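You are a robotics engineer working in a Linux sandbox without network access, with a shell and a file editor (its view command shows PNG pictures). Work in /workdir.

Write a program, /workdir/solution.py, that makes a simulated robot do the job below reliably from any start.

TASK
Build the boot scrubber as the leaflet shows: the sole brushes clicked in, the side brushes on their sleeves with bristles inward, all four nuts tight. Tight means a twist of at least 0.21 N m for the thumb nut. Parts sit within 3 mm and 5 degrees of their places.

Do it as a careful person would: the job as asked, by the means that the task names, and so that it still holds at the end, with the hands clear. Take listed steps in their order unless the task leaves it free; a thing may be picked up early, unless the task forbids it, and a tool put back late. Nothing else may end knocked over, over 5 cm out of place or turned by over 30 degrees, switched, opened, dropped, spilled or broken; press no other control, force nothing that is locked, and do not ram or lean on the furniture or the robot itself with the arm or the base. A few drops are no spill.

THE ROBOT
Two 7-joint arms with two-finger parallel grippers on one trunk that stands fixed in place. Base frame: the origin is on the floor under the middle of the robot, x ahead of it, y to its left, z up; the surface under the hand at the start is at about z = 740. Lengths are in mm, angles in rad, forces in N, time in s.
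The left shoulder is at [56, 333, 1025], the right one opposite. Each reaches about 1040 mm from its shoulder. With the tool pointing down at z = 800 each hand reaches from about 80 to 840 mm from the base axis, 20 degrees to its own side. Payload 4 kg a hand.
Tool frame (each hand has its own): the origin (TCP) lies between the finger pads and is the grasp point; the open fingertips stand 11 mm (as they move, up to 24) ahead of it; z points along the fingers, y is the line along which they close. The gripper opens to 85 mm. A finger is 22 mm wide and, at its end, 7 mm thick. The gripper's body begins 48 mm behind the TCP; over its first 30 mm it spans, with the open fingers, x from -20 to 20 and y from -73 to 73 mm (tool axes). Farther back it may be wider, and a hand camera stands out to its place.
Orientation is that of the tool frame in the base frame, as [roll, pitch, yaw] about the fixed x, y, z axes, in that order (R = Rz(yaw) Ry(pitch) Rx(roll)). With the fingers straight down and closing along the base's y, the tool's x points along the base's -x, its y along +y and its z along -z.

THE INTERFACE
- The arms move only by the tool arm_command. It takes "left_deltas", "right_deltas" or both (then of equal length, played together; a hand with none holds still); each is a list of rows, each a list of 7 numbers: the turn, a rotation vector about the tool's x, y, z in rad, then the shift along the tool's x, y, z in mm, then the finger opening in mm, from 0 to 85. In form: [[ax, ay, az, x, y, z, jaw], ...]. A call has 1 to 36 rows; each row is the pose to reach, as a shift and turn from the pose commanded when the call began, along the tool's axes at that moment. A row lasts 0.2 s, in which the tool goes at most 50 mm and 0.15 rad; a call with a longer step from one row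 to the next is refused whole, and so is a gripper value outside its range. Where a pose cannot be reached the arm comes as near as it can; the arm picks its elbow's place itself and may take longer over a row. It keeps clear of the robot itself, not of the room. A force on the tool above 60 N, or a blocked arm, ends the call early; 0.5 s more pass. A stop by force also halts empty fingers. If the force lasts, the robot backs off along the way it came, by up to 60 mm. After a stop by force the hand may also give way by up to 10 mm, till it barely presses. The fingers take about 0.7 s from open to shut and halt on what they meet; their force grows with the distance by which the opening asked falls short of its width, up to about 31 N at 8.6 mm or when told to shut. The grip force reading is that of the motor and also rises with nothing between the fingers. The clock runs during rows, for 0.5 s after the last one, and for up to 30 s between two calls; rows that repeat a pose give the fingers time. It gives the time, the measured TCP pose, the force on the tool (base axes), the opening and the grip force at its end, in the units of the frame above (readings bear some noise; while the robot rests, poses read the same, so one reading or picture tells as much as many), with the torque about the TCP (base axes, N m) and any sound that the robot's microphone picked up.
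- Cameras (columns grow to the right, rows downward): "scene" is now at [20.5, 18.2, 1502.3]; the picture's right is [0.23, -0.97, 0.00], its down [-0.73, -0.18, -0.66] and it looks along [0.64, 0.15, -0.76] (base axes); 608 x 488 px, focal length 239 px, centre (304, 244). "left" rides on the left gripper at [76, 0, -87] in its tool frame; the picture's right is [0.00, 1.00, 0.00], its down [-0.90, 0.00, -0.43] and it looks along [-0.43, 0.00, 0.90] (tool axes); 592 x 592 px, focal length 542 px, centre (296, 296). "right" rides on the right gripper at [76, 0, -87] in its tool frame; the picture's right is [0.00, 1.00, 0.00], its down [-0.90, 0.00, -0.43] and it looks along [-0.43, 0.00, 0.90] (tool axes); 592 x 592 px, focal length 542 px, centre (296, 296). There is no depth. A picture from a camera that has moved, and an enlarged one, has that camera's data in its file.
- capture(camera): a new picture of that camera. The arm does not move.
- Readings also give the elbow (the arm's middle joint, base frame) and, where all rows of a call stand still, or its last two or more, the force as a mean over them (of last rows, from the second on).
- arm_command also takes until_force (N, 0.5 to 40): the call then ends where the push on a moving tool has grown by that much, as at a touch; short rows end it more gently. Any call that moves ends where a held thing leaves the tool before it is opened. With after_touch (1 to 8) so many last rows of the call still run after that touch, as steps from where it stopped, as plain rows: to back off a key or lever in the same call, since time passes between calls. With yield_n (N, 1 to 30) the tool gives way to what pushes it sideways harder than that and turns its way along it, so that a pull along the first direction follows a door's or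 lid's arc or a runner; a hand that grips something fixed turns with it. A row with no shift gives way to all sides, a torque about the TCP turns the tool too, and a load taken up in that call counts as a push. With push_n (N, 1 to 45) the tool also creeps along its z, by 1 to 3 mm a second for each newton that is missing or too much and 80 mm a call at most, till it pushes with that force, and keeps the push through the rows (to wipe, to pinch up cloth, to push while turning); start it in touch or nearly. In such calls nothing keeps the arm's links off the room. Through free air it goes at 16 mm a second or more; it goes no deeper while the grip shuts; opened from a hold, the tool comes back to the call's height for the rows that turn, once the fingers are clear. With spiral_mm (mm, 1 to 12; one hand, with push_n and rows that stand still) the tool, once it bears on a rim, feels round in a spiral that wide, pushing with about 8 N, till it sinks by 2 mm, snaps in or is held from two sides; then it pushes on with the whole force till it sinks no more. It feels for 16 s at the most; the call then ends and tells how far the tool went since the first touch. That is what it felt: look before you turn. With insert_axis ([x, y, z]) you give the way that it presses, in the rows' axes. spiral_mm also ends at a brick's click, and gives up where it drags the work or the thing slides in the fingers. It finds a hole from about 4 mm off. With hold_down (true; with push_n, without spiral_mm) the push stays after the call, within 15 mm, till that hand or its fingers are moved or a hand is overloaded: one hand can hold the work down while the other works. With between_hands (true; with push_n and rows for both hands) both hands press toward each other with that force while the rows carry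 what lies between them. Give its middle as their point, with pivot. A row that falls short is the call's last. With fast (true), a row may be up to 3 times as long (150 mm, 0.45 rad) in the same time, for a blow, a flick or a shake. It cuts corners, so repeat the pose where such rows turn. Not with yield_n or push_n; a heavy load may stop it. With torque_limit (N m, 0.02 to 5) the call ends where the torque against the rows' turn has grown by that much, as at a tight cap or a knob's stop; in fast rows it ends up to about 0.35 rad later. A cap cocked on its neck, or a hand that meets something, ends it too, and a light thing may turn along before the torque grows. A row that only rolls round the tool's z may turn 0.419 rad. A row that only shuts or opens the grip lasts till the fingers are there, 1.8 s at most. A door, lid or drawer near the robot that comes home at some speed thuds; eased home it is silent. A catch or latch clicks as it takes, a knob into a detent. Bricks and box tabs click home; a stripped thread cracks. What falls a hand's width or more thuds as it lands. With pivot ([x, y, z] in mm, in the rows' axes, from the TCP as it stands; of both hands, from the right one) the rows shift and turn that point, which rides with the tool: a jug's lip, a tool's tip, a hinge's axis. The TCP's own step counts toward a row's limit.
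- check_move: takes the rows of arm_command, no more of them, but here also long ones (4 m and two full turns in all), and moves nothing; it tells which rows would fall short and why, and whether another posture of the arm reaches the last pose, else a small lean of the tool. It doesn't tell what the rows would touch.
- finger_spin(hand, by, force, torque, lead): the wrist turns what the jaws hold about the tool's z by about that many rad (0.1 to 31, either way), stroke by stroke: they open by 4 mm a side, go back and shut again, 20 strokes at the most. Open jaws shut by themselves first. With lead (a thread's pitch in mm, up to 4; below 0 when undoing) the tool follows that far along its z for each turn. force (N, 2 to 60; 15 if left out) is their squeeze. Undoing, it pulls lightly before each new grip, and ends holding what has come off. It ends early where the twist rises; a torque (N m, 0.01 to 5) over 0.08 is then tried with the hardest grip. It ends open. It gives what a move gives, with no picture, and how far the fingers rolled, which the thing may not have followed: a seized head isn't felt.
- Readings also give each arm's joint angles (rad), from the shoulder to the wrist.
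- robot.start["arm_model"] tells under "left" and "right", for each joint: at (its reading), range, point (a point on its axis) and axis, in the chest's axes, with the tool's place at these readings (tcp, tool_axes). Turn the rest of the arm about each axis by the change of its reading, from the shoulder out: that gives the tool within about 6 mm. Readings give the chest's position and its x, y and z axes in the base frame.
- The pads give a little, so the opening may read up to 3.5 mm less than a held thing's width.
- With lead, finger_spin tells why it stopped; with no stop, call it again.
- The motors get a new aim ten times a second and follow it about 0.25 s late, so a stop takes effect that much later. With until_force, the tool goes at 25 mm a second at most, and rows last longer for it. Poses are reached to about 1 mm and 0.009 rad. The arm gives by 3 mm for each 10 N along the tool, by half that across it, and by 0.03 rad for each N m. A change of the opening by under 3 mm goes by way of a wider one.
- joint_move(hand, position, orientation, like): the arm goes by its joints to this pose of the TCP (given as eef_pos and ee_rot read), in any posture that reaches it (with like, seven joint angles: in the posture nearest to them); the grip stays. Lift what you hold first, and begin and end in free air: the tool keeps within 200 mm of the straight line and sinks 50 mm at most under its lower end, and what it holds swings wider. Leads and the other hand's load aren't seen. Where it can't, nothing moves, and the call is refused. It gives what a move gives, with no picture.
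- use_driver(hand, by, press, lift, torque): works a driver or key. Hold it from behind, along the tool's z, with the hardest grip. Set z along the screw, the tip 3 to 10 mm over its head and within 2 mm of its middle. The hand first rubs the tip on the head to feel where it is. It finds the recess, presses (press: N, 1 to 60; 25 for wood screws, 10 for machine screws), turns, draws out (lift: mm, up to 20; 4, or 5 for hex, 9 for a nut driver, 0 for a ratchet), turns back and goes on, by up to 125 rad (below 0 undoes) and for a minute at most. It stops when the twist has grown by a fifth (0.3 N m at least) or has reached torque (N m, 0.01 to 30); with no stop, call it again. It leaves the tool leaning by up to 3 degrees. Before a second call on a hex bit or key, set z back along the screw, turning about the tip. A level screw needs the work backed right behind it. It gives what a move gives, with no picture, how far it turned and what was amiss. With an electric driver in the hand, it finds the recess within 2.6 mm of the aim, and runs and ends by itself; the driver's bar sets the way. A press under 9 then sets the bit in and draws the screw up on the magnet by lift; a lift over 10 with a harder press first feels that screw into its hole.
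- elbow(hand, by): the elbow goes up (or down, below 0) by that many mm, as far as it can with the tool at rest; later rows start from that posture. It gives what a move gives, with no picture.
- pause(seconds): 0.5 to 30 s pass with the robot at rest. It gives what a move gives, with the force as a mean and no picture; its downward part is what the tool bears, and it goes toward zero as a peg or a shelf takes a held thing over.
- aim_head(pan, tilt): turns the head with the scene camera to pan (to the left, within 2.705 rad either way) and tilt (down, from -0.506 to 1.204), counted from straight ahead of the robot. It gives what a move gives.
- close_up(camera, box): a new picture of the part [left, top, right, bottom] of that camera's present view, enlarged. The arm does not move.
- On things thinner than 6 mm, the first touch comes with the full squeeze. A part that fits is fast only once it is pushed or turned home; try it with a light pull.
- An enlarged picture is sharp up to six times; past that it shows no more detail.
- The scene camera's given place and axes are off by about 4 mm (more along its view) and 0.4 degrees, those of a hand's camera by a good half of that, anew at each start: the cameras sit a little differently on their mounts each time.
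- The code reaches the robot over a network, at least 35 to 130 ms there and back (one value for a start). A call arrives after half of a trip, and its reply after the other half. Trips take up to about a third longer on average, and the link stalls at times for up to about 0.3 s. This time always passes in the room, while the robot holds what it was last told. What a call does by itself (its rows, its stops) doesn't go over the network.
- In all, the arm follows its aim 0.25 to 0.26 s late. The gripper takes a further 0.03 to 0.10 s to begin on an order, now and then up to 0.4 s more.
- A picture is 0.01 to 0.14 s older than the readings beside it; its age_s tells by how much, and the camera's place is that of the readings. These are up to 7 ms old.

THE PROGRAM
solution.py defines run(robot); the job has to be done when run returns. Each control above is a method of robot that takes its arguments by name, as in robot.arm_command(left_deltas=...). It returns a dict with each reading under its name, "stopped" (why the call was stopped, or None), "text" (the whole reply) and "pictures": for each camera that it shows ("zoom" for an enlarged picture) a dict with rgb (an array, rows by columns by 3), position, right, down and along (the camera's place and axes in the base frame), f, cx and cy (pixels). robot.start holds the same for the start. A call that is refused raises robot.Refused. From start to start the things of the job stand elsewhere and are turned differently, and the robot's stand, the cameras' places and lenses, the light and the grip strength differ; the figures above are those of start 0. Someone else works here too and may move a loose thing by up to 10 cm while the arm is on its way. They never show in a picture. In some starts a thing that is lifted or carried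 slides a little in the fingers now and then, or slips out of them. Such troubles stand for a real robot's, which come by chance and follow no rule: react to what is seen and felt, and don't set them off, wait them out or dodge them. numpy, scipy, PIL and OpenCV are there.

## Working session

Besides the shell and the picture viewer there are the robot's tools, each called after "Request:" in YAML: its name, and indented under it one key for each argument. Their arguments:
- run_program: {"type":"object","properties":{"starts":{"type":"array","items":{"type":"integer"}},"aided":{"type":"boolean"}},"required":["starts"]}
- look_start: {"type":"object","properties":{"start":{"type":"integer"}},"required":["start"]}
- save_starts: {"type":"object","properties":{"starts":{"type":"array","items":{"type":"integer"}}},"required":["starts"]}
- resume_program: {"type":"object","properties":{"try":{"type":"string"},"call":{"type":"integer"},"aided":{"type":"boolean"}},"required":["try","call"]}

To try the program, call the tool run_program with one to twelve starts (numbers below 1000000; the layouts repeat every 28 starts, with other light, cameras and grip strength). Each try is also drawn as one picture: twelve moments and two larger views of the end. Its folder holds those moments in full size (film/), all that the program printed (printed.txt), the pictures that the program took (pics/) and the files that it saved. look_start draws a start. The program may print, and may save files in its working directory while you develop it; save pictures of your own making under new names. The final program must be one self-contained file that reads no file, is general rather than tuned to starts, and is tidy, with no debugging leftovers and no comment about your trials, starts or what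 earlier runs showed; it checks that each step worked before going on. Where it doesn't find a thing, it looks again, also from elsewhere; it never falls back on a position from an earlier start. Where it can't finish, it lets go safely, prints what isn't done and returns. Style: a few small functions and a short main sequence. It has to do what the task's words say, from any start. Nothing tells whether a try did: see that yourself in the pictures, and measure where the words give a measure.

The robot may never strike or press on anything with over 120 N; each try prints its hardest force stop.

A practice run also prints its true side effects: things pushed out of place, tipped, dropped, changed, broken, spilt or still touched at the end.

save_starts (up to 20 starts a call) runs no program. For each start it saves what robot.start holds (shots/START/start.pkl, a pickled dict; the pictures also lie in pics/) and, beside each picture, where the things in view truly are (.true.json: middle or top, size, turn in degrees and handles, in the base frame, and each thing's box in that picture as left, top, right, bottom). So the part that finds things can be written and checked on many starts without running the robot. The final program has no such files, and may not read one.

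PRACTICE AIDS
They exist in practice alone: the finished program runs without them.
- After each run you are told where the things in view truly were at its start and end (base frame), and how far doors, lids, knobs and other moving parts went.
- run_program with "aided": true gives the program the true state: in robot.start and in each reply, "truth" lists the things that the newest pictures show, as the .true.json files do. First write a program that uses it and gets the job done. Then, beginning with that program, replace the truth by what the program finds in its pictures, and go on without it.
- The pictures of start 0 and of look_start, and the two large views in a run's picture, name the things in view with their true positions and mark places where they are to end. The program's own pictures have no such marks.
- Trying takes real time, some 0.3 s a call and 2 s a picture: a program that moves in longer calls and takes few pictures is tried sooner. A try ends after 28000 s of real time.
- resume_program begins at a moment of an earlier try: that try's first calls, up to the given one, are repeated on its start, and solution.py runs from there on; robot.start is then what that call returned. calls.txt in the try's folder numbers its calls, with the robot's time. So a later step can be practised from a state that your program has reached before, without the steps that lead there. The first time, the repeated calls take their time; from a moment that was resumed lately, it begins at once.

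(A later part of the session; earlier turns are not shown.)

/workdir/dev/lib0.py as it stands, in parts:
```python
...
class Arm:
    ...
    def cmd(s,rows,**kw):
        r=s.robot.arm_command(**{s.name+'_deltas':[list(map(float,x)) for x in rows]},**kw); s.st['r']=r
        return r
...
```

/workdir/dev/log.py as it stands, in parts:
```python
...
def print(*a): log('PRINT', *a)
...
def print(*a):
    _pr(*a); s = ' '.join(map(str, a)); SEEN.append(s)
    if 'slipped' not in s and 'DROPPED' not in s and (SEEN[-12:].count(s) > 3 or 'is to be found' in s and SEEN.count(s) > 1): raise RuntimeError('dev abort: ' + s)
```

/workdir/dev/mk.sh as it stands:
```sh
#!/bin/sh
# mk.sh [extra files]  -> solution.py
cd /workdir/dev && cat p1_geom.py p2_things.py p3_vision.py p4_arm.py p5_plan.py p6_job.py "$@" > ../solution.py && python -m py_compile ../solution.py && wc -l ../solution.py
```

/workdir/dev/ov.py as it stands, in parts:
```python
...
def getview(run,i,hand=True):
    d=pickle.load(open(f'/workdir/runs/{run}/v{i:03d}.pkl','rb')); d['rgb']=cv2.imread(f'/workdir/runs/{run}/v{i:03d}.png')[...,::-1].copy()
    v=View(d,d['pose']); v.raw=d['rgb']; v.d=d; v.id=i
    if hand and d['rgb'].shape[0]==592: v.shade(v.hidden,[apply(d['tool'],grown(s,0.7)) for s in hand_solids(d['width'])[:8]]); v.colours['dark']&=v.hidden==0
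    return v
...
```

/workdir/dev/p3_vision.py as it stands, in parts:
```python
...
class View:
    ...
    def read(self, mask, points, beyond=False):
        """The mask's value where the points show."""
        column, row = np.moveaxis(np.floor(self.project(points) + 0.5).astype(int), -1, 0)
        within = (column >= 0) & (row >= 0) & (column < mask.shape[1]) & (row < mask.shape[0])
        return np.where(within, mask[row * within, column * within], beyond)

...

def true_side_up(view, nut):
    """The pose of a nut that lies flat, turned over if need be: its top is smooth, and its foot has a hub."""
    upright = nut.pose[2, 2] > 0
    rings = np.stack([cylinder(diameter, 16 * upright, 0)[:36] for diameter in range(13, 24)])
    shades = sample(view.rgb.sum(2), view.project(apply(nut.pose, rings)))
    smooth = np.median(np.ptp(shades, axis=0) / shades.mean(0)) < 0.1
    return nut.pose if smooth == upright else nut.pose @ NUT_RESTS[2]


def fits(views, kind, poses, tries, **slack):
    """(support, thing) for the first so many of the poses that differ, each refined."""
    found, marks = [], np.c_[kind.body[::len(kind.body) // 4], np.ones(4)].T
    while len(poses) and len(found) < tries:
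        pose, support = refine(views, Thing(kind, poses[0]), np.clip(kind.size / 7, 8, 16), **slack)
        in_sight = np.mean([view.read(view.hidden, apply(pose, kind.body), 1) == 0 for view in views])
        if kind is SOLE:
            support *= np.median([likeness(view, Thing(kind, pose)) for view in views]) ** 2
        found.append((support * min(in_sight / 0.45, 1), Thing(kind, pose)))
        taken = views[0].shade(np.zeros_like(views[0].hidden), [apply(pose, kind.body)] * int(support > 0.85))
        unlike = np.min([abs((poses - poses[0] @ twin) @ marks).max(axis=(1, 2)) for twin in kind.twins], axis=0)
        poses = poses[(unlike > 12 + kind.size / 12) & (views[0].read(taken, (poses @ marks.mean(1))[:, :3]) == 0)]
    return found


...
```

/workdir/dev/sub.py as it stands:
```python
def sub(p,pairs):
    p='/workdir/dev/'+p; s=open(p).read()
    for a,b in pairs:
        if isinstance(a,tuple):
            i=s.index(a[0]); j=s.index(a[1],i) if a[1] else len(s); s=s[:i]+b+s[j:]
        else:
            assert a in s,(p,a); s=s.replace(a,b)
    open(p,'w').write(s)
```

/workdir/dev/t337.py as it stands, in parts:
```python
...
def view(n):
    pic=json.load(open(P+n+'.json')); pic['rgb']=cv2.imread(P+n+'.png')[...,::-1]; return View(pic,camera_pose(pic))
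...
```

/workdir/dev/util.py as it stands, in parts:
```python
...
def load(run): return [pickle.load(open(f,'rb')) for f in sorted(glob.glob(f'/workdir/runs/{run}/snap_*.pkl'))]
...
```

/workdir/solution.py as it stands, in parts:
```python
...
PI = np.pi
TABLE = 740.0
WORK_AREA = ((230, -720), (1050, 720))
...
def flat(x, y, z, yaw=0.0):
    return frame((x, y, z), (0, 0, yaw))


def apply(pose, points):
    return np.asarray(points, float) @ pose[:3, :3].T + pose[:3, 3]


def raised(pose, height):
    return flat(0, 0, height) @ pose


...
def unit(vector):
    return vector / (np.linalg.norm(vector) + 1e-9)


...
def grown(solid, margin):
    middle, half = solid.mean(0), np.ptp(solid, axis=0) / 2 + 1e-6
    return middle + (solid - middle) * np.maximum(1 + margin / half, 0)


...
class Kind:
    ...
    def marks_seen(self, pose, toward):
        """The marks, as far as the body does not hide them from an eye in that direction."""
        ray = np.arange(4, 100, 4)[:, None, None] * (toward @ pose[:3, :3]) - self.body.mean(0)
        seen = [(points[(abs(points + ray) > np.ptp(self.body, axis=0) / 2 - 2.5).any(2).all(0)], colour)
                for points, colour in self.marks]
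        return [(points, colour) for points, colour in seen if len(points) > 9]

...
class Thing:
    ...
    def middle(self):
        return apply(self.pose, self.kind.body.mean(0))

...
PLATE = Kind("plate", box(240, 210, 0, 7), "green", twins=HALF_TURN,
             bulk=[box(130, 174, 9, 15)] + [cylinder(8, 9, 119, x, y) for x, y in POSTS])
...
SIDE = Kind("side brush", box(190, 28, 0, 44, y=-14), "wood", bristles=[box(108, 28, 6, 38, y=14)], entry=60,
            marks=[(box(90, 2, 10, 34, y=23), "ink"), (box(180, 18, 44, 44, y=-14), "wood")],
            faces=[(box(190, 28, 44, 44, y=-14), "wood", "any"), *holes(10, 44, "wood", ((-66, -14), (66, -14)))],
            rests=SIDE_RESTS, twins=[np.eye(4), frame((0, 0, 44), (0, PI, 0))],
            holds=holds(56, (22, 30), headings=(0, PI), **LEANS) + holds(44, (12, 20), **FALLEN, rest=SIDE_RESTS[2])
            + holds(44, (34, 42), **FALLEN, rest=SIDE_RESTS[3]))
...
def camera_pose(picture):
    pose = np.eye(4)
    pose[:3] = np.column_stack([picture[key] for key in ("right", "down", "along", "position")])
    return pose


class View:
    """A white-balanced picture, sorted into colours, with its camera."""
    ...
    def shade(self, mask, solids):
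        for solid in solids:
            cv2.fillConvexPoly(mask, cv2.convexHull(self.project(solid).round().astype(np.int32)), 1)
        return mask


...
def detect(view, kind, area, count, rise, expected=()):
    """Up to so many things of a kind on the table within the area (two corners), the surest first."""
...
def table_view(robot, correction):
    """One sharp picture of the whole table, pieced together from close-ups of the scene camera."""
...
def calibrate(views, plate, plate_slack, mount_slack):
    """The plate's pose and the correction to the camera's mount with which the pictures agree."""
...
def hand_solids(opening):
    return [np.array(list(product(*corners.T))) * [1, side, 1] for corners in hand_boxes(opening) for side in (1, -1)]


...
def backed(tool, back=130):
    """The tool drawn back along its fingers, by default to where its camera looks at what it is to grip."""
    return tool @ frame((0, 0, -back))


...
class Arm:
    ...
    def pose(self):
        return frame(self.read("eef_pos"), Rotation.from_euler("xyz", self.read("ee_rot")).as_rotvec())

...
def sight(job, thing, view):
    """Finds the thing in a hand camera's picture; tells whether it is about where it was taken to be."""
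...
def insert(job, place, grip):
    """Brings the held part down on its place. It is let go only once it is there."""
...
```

View /workdir/pics/f334.png

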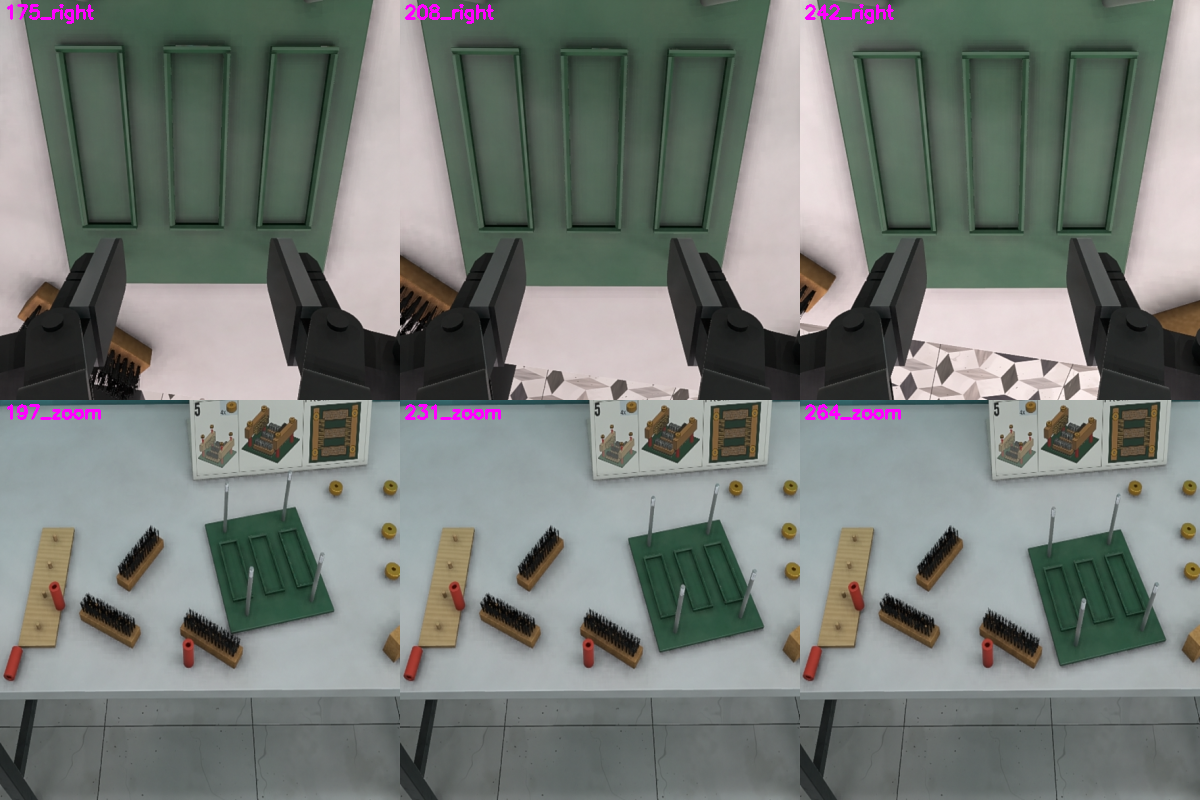

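```bash
cd /workdir; sed -n '596,640p' runs/031_start334/calls.txt | sed 's/arm_command/A/; s/pause/p/; s/ s / /' | tr '\n' ';'; python - <<'E'
import glob,json,cv2,numpy as np,os
fs=sorted(glob.glob('/workdir/runs/031_start334/pics/*.png'),key=lambda f:int(os.path.basename(f).split('_')[0]))
k=[i for i,f in enumerate(fs) if 'scene' in f][-1]
sel=fs[k-4:k]+[fs[k+2],fs[k+3]]
for f in fs[k-7:k+10]:
    c=json.load(open(f[:-3]+'json')); print(os.path.basename(f)[:-4],np.round(c['position']).astype(int).tolist(),end=' | ')
def t(f):
    im=cv2.resize(cv2.imread(f),(400,400),interpolation=cv2.INTER_AREA); cv2.putText(im,os.path.basename(f),(4,18),0,0.6,(255,0,255),2); return im
cv2.imwrite('/workdir/pics/f334b.png',np.vstack([np.hstack([t(f) for f in sel[i:i+3]]) for i in (0,3)]))
E
```

```text
596 1031.9 A;597 1033.8 A;598 1034.9 p;599 1039.9 A;600 1040.9 p;601 1041.0 capture;602 1042.1 A;603 1043.2 p;604 1046.3 A;605 1048.7 A;606 1051.0 A;607 1051.9 A;608 1053.1 A;609 1054.1 p;610 1055.5 A;611 1056.5 p;612 1056.6 capture;613 1057.9 p;614 1058.9 p;615 1066.4 A;616 1067.5 p;617 1067.5 capture;618 1072.7 A;619 1073.7 p;620 1073.8 capture;621 1074.9 A;622 1076.0 p;623 1078.4 A;624 1079.4 p;625 1080.5 p;626 1081.5 p;627 1083.1 A;628 1084.2 p;629 1086.0 A;630 1087.1 p;631 1090.6 A;632 1091.7 p;633 1092.8 aim_head;634 1092.8 capture;635 1092.9 close_up;636 1093.0 close_up;637 1093.1 close_up;638 1097.5 A;639 1098.6 p;640 1098.7 capture;624_right [760, -91, 1013] | 631_right [578, -502, 998] | 634_right [577, -504, 918] | 647_right [520, -132, 1000] | 658_right [506, -138, 1059] | 663_right [633, -639, 1001] | 666_right [637, -637, 916] | 681_scene [18, 0, 1495] | 682_zoom [18, 0, 1495] | 683_zoom [18, 0, 1495] | 684_zoom [18, 0, 1495] | 687_right [631, -211, 1122] | 690_right [617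, -163, 1123] | 694_right [565, -562, 1113] | 697_right [730, -602, 1139] | 700_right [741, -563, 1140] | 703_right [592, -490, 1111] | 
```

View /workdir/pics/f334b.png

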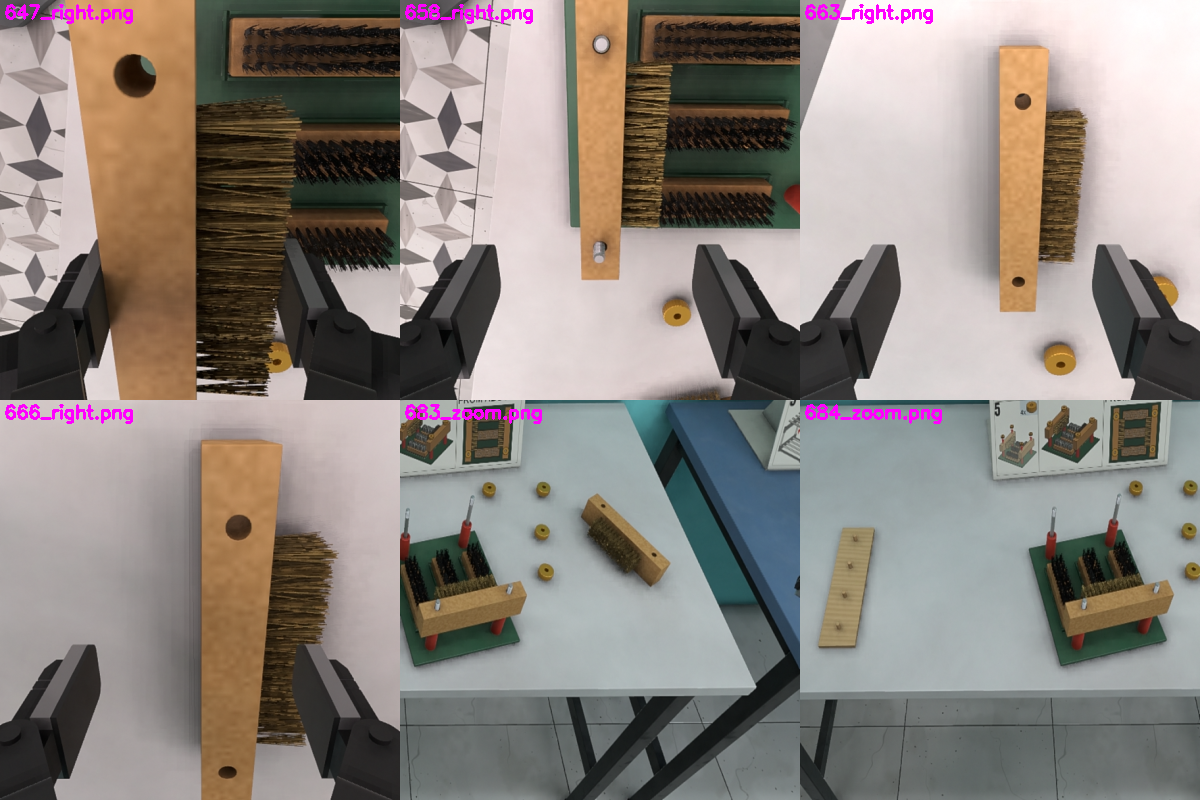

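```bash
cd /workdir; mkdir -p keep/334; cp runs/031_start334/pics/{161,162,163,164,194,195,196,197,228,229,230,231,261,262,263,264,663,666,681,682,683,684}_* keep/334/; cat > dev/t334.py <<'E'
import sys,json,glob; sys.path.insert(0,'/workdir')
import solution
from solution import *
np.set_printoptions(precision=1,suppress=True)
def pic(n):
    f=glob.glob(f'/workdir/keep/334/{n}_*.png')[0]; p=json.load(open(f[:-3]+'json')); p['rgb']=np.ascontiguousarray(cv2.imread(f)[...,::-1]); return p
class R:
    def __init__(s,n): s.n=n
    def capture(s,camera): return {'pictures':{'scene':pic(s.n)}}
    def close_up(s,camera,box): s.n+=1; return {'pictures':{'zoom':pic(s.n)}}
def d(t): return f"{t.middle} yaw {np.degrees(np.arctan2(-t.pose[0,1],t.pose[1,1])):.0f} up {t.pose[2,2]:.0f}"
_f=solution.fits
def fits(*a,**k):
    r=_f(*a,**k)
    if a[1] is SIDE: print('     fits',[f'{s:.2f} {d(t)}' for s,t in r if s>0.55])
    return r
solution.fits=fits
if __name__=='__main__':
  for n in (194,261):
    v=table_view(R(n),np.eye(4)); plate=detect(v,PLATE,WORK_AREA,1,rise=10)[0]; plate.pose=raised(plate.pose,TABLE-plate.pose[2,3])
    _,c=calibrate([v],plate,20,4); v.pose=v.pose@c
    print(n); found=detect(v,SIDE,WORK_AREA,2,rise=0.1); print('  ->',[d(t) for t in found])
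  t=min(found,key=lambda t:t.middle[1])
  M=np.c_[np.r_[np.array([[0,1,0],[-.902,0,-.431],[-.431,0,.902]]).T,[[0,0,0]]],[76,0,-87,1]]
  p=pic(663); h=View(p,camera_pose(p)); tool=h.pose@np.linalg.inv(M); h.shade(h.hidden,[apply(tool,grown(s,0.7)) for s in hand_solids(69)[:8]])
  print('hand aimed at',backed(tool,-130)[:3,3])
  true=detect(h,SIDE,(t.middle[:2]-40,t.middle[:2]+40),2,rise=1.5); print('fresh',[d(x) for x in true])
  flip=true[0].pose@flat(0,-28,0,PI)
  print('with flipped expectation',[d(x) for x in detect(h,SIDE,(t.middle[:2]-40,t.middle[:2]+40),2,rise=1.5,expected=[flip])])
E
python dev/t334.py
```

```text
194
     fits ['0.98 [ 722.7 -579.5  762. ] yaw 30 up 1', '0.98 [ 551.9 -435.5  762. ] yaw 125 up 1', '0.56 [635.6 312.8 762. ] yaw -180 up 1']
     fits []
     fits []
     fits ['0.60 [596.3 299.3 782. ] yaw -158 up -0', '0.58 [622.7 299.4 782. ] yaw -91 up -0']
  -> ['[ 722.7 -579.5  762. ] yaw 30 up 1', '[ 551.9 -435.5  762. ] yaw 125 up 1']
261
     fits ['0.98 [ 721.6 -580.1  762. ] yaw 30 up 1', '0.98 [ 550.9 -436.2  762. ] yaw 125 up 1']
     fits []
     fits []
     fits ['0.60 [594.9 299.  782. ] yaw -162 up -0', '0.58 [621.3 299.1 782. ] yaw 98 up -0', '0.55 [ 699.7 -567.7  782. ] yaw 29 up 0', '0.61 [ 534.6 -433.   782. ] yaw 115 up 0', '0.58 [621.6 299.1 782. ] yaw 91 up -0']
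  -> ['[ 721.6 -580.1  762. ] yaw 30 up 1', '[ 550.9 -436.2  762. ] yaw 125 up 1']
hand aimed at [ 697.8 -601.7  783.5]
     fits ['0.99 [ 717.9 -574.3  757.7] yaw 30 up 1']
     fits []
     fits ['0.56 [ 713.3 -567.6  766.2] yaw 110 up 0']
     fits []
fresh ['[ 717.9 -574.3  757.7] yaw 30 up 1']
     fits ['0.99 [ 717.9 -574.3  757.7] yaw -150 up 1']
     fits ['0.99 [ 717.9 -574.3  757.7] yaw 30 up 1']
     fits []
     fits ['0.56 [ 713.3 -567.6  766.2] yaw 110 up 0']
     fits []
with flipped expectation ['[ 717.9 -574.3  757.7] yaw -150 up 1']
```

```bash
cd /workdir; cp solution.py keep/solution_031.py
python - <<'E'
exec(open('dev/sub.py').read())
sub('p3_vision.py',[('''def true_side_up(view, nut):''','''def marks_shown(view, kind, pose):
    """The share of its worst mark that has the right colour; what is out of sight counts as right."""
    marks = kind.marks_seen(pose, unit(view.pose[:3, 3] - pose[:3, 3]))
    return min((view.read(view.colours[colour] | (view.hidden > 0), apply(pose, points), True).mean()
                for points, colour in marks), default=1)


def true_side_up(view, nut):'''),
('''for view in views]) ** 2
''','''for view in views]) ** 2
        if kind is SIDE:    # its outline is the same with the bristles on either side
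            support *= min(2 * np.median([marks_shown(view, kind, pose) for view in views]), 1)
''')])
E
dev/mk.sh; diff keep/solution_031.py solution.py; python dev/t334.py | tail -9; ls runs/025_start100/v0*.png | wc -l; cat dev/thv.py; sed -n 1,25p dev/ov.py
```

```text
1314 ../solution.py
422a423,429
> def marks_shown(view, kind, pose):
>     """The share of its worst mark that has the right colour; what is out of sight counts as right."""
>     marks = kind.marks_seen(pose, unit(view.pose[:3, 3] - pose[:3, 3]))
>     return min((view.read(view.colours[colour] | (view.hidden > 0), apply(pose, points), True).mean()
>                 for points, colour in marks), default=1)
> 
> 
439a447,448
>         if kind is SIDE:    # its outline is the same with the bristles on either side
>             support *= min(2 * np.median([marks_shown(view, kind, pose) for view in views]), 1)
     fits ['0.56 [ 713.3 -567.6  766.2] yaw 110 up 0']
     fits []
fresh ['[ 717.9 -574.3  757.7] yaw 30 up 1']
     fits []
     fits ['0.99 [ 717.9 -574.3  757.7] yaw 30 up 1']
     fits []
     fits ['0.56 [ 713.3 -567.6  766.2] yaw 110 up 0']
     fits []
with flipped expectation ['[ 717.9 -574.3  757.7] yaw 30 up 1']
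84
"""thv.py run...: re-run the hand-view detections of logged runs against the truth"""
import sys,glob,time; runs=sys.argv[1:]; sys.argv=['x']
exec(open('/workdir/dev/ov.py').read().split("if __name__")[0])
KN={'sole brush':SOLE,'spacer sleeve':SLEEVE,'side brush':SIDE,'thumb nut':NUT}
MID={SOLE:(0,0,22.5),SLEEVE:(0,0,25),SIDE:(0,0,22),NUT:(0,0,8)}
def rank(t): return int(np.argmin([min(np.linalg.norm((r@w)[2,:3]-t.pose[2,:3]) for w in t.kind.twins) for r in t.kind.rests]))
for run in runs:
    F=pickle.load(open(f'/workdir/runs/{run}/fits.pkl','rb')); seen=set(); n=0; out=[]
    for f in F:
        if not f['det'] or len(f['ids'])>1 or f['ids'][0] in seen or KINDS.get(f['kind']) not in MID: continue
        i=f['ids'][0]; seen.add(i); v=getview(run,i)
        if v.raw.shape[0]!=592: continue
        kind=KINDS[f['kind']]; c=apply(f['poses'][0],MID[kind]); T=[t for t in v.d['truth'] if KN.get(t['name']) is kind]
        if not T or np.linalg.norm(v.d['tool'][:2,3]-c[:2])>130 or v.d['tool'][2,3]>945: continue
        t=min(T,key=lambda t:np.linalg.norm(t['centre']-c))
        c=c+np.random.randn(3)*4; found=detect(v,kind,(c[:2]-40,c[:2]+40),2,1.5); n+=1
        if not found: out.append(f"\n  v{i} {kind.name} NONE {t['centre']} tilt {t['tilt']}"); continue
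        th=min(found,key=lambda th:np.linalg.norm(apply(th.pose,MID[kind])-t['centre'])); e=np.linalg.norm(apply(th.pose,MID[kind])-t['centre'])
        false=[apply(o.pose,MID[kind]).round().tolist() for o in found if min(np.linalg.norm(apply(o.pose,MID[kind])-u['centre']) for u in T)>15]
        if e>3.5 or rank(th) or false: out.append(f"\n  v{i} {kind.name} e{e:.0f} r{rank(th)} {t['centre']} tilt {t['tilt']} {'FALSE' if false else ''} {false or ''}")
    print(run,n,*out,flush=True)
"""ov.py run id... : overlay the logged fits on the views"""
import sys,pickle
exec(''.join(open(f'/workdir/dev/{f}.py').read() for f in('p1_geom','p2_things','p3_vision','p4_arm')))
sys.path.insert(0,'/workdir/dev'); from util import sheet
np.set_printoptions(precision=2,suppress=True,linewidth=200)
KINDS={k.name:k for k in (PLATE,BOARD,LEAFLET,SOLE,SLEEVE,SIDE,NUT)}
def getview(run,i,hand=True):
    d=pickle.load(open(f'/workdir/runs/{run}/v{i:03d}.pkl','rb')); d['rgb']=cv2.imread(f'/workdir/runs/{run}/v{i:03d}.png')[...,::-1].copy()
    v=View(d,d['pose']); v.raw=d['rgb']; v.d=d; v.id=i
    if hand and d['rgb'].shape[0]==592: v.shade(v.hidden,[apply(d['tool'],grown(s,0.7)) for s in hand_solids(d['width'])[:8]]); v.colours['dark']&=v.hidden==0
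    return v
def draw(v,things,k=1.0,im=None):
    if im is None: im=cv2.resize(v.raw,None,fx=k,fy=k,interpolation=cv2.INTER_CUBIC)
    for kind,pose in things:
        m=match_outline(v,kind,pose,0.3)
        if not len(m): continue
        px=v.project(apply(pose,m[:,:3])); g=misses(v,pose,m); tol=1+0.4*v.f/distance(pose,v.pose)
        for p,gg in zip(px,g): cv2.circle(im,tuple(((p+.5)*k-.5).round().astype(int)),1,(0,255,255) if abs(gg)<tol else (255,0,255) if abs(gg)<50 else (0,0,255),-1)
    return im
if __name__=='__main__':
    run=sys.argv[1]; F=pickle.load(open(f'/workdir/runs/{run}/fits.pkl','rb')); ims=[]
    for a in sys.argv[2:]:
        i=int(a); v=getview(run,i); th=[]
        for f in F:
            if i in f['ids'] and (not f['det'] or f['sup']>.5): th.append((KINDS[f['kind']],f['poses'][f['ids'].index(i)]))
```

```bash
cd /workdir; cat > dev/tmarks.py <<'E'
import sys,glob,os,collections; sys.argv=['x']
exec(open('/workdir/dev/ov.py').read().split("if __name__")[0])
R=collections.defaultdict(list)
for d in sorted(glob.glob('/workdir/runs/0[12]*_start*/fits.pkl')):
    run=d.split('/')[3]
    if int(run[:3])<16: continue
    done=set()
    for f in pickle.load(open(d,'rb')):
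        if f['kind']!='side brush' or not f['det'] or f['sup']<0.75: continue
        for i,pose,cam in zip(f['ids'],f['poses'],f['cams']):
            key=(i,*(pose[:3,3]/20).round())
            if key in done or not os.path.exists(f'/workdir/runs/{run}/v{i:03d}.png'): continue
            T=[t for t in pickle.load(open(f'/workdir/runs/{run}/v{i:03d}.pkl','rb'))['truth'] or [] if t['name']=='side brush']
            if not T or min(np.linalg.norm(apply(pose,(0,0,22))-t['centre']) for t in T)>8: continue
            upright=abs(pose[2,2])>.97
            if upright and (int(run[:3])<20 or i<3): continue
            done.add(key); v=getview(run,i); v.pose=cam
            R['hand' if v.raw.shape[0]==592 else 'scene','upright' if upright else 'fallen'].append((marks_shown(v,SIDE,pose),marks_shown(v,SIDE,pose@flat(0,-28,0,PI)),f'{run[:3]}_{run[9:]}:{i}'))
for k,v in R.items():
    print(k,len(v),'| true, lowest:',[f'{a:.2f}@{n}' for a,_,n in sorted(v)[:5]],'| flipped rejected:',sum(b<.3 for _,b,_ in v))
E
time python dev/tmarks.py
```

```text
('hand', 'fallen') 10 | true, lowest: ['0.98@025_101:79', '0.98@017_21:133', '0.98@025_101:75', '1.00@017_21:137', '1.00@017_21:132'] | flipped rejected: 1
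('scene', 'upright') 136 | true, lowest: ['0.94@025_103:16', '0.94@025_103:21', '1.00@020_56:16', '1.00@020_56:16', '1.00@020_57:16'] | flipped rejected: 106
('hand', 'upright') 80 | true, lowest: ['0.98@025_101:65', '0.98@025_101:71', '1.00@020_56:47', '1.00@020_56:51', '1.00@020_57:53'] | flipped rejected: 78
('scene', 'fallen') 1 | true, lowest: ['1.00@025_101:68'] | flipped rejected: 0
real	0m23.610s
user	0m21.148s
sys	0m3.110s
```

```bash
cd /workdir; python -c "import solution" && cp solution.py keep/solution_032.py
```

```text
(no output)
```

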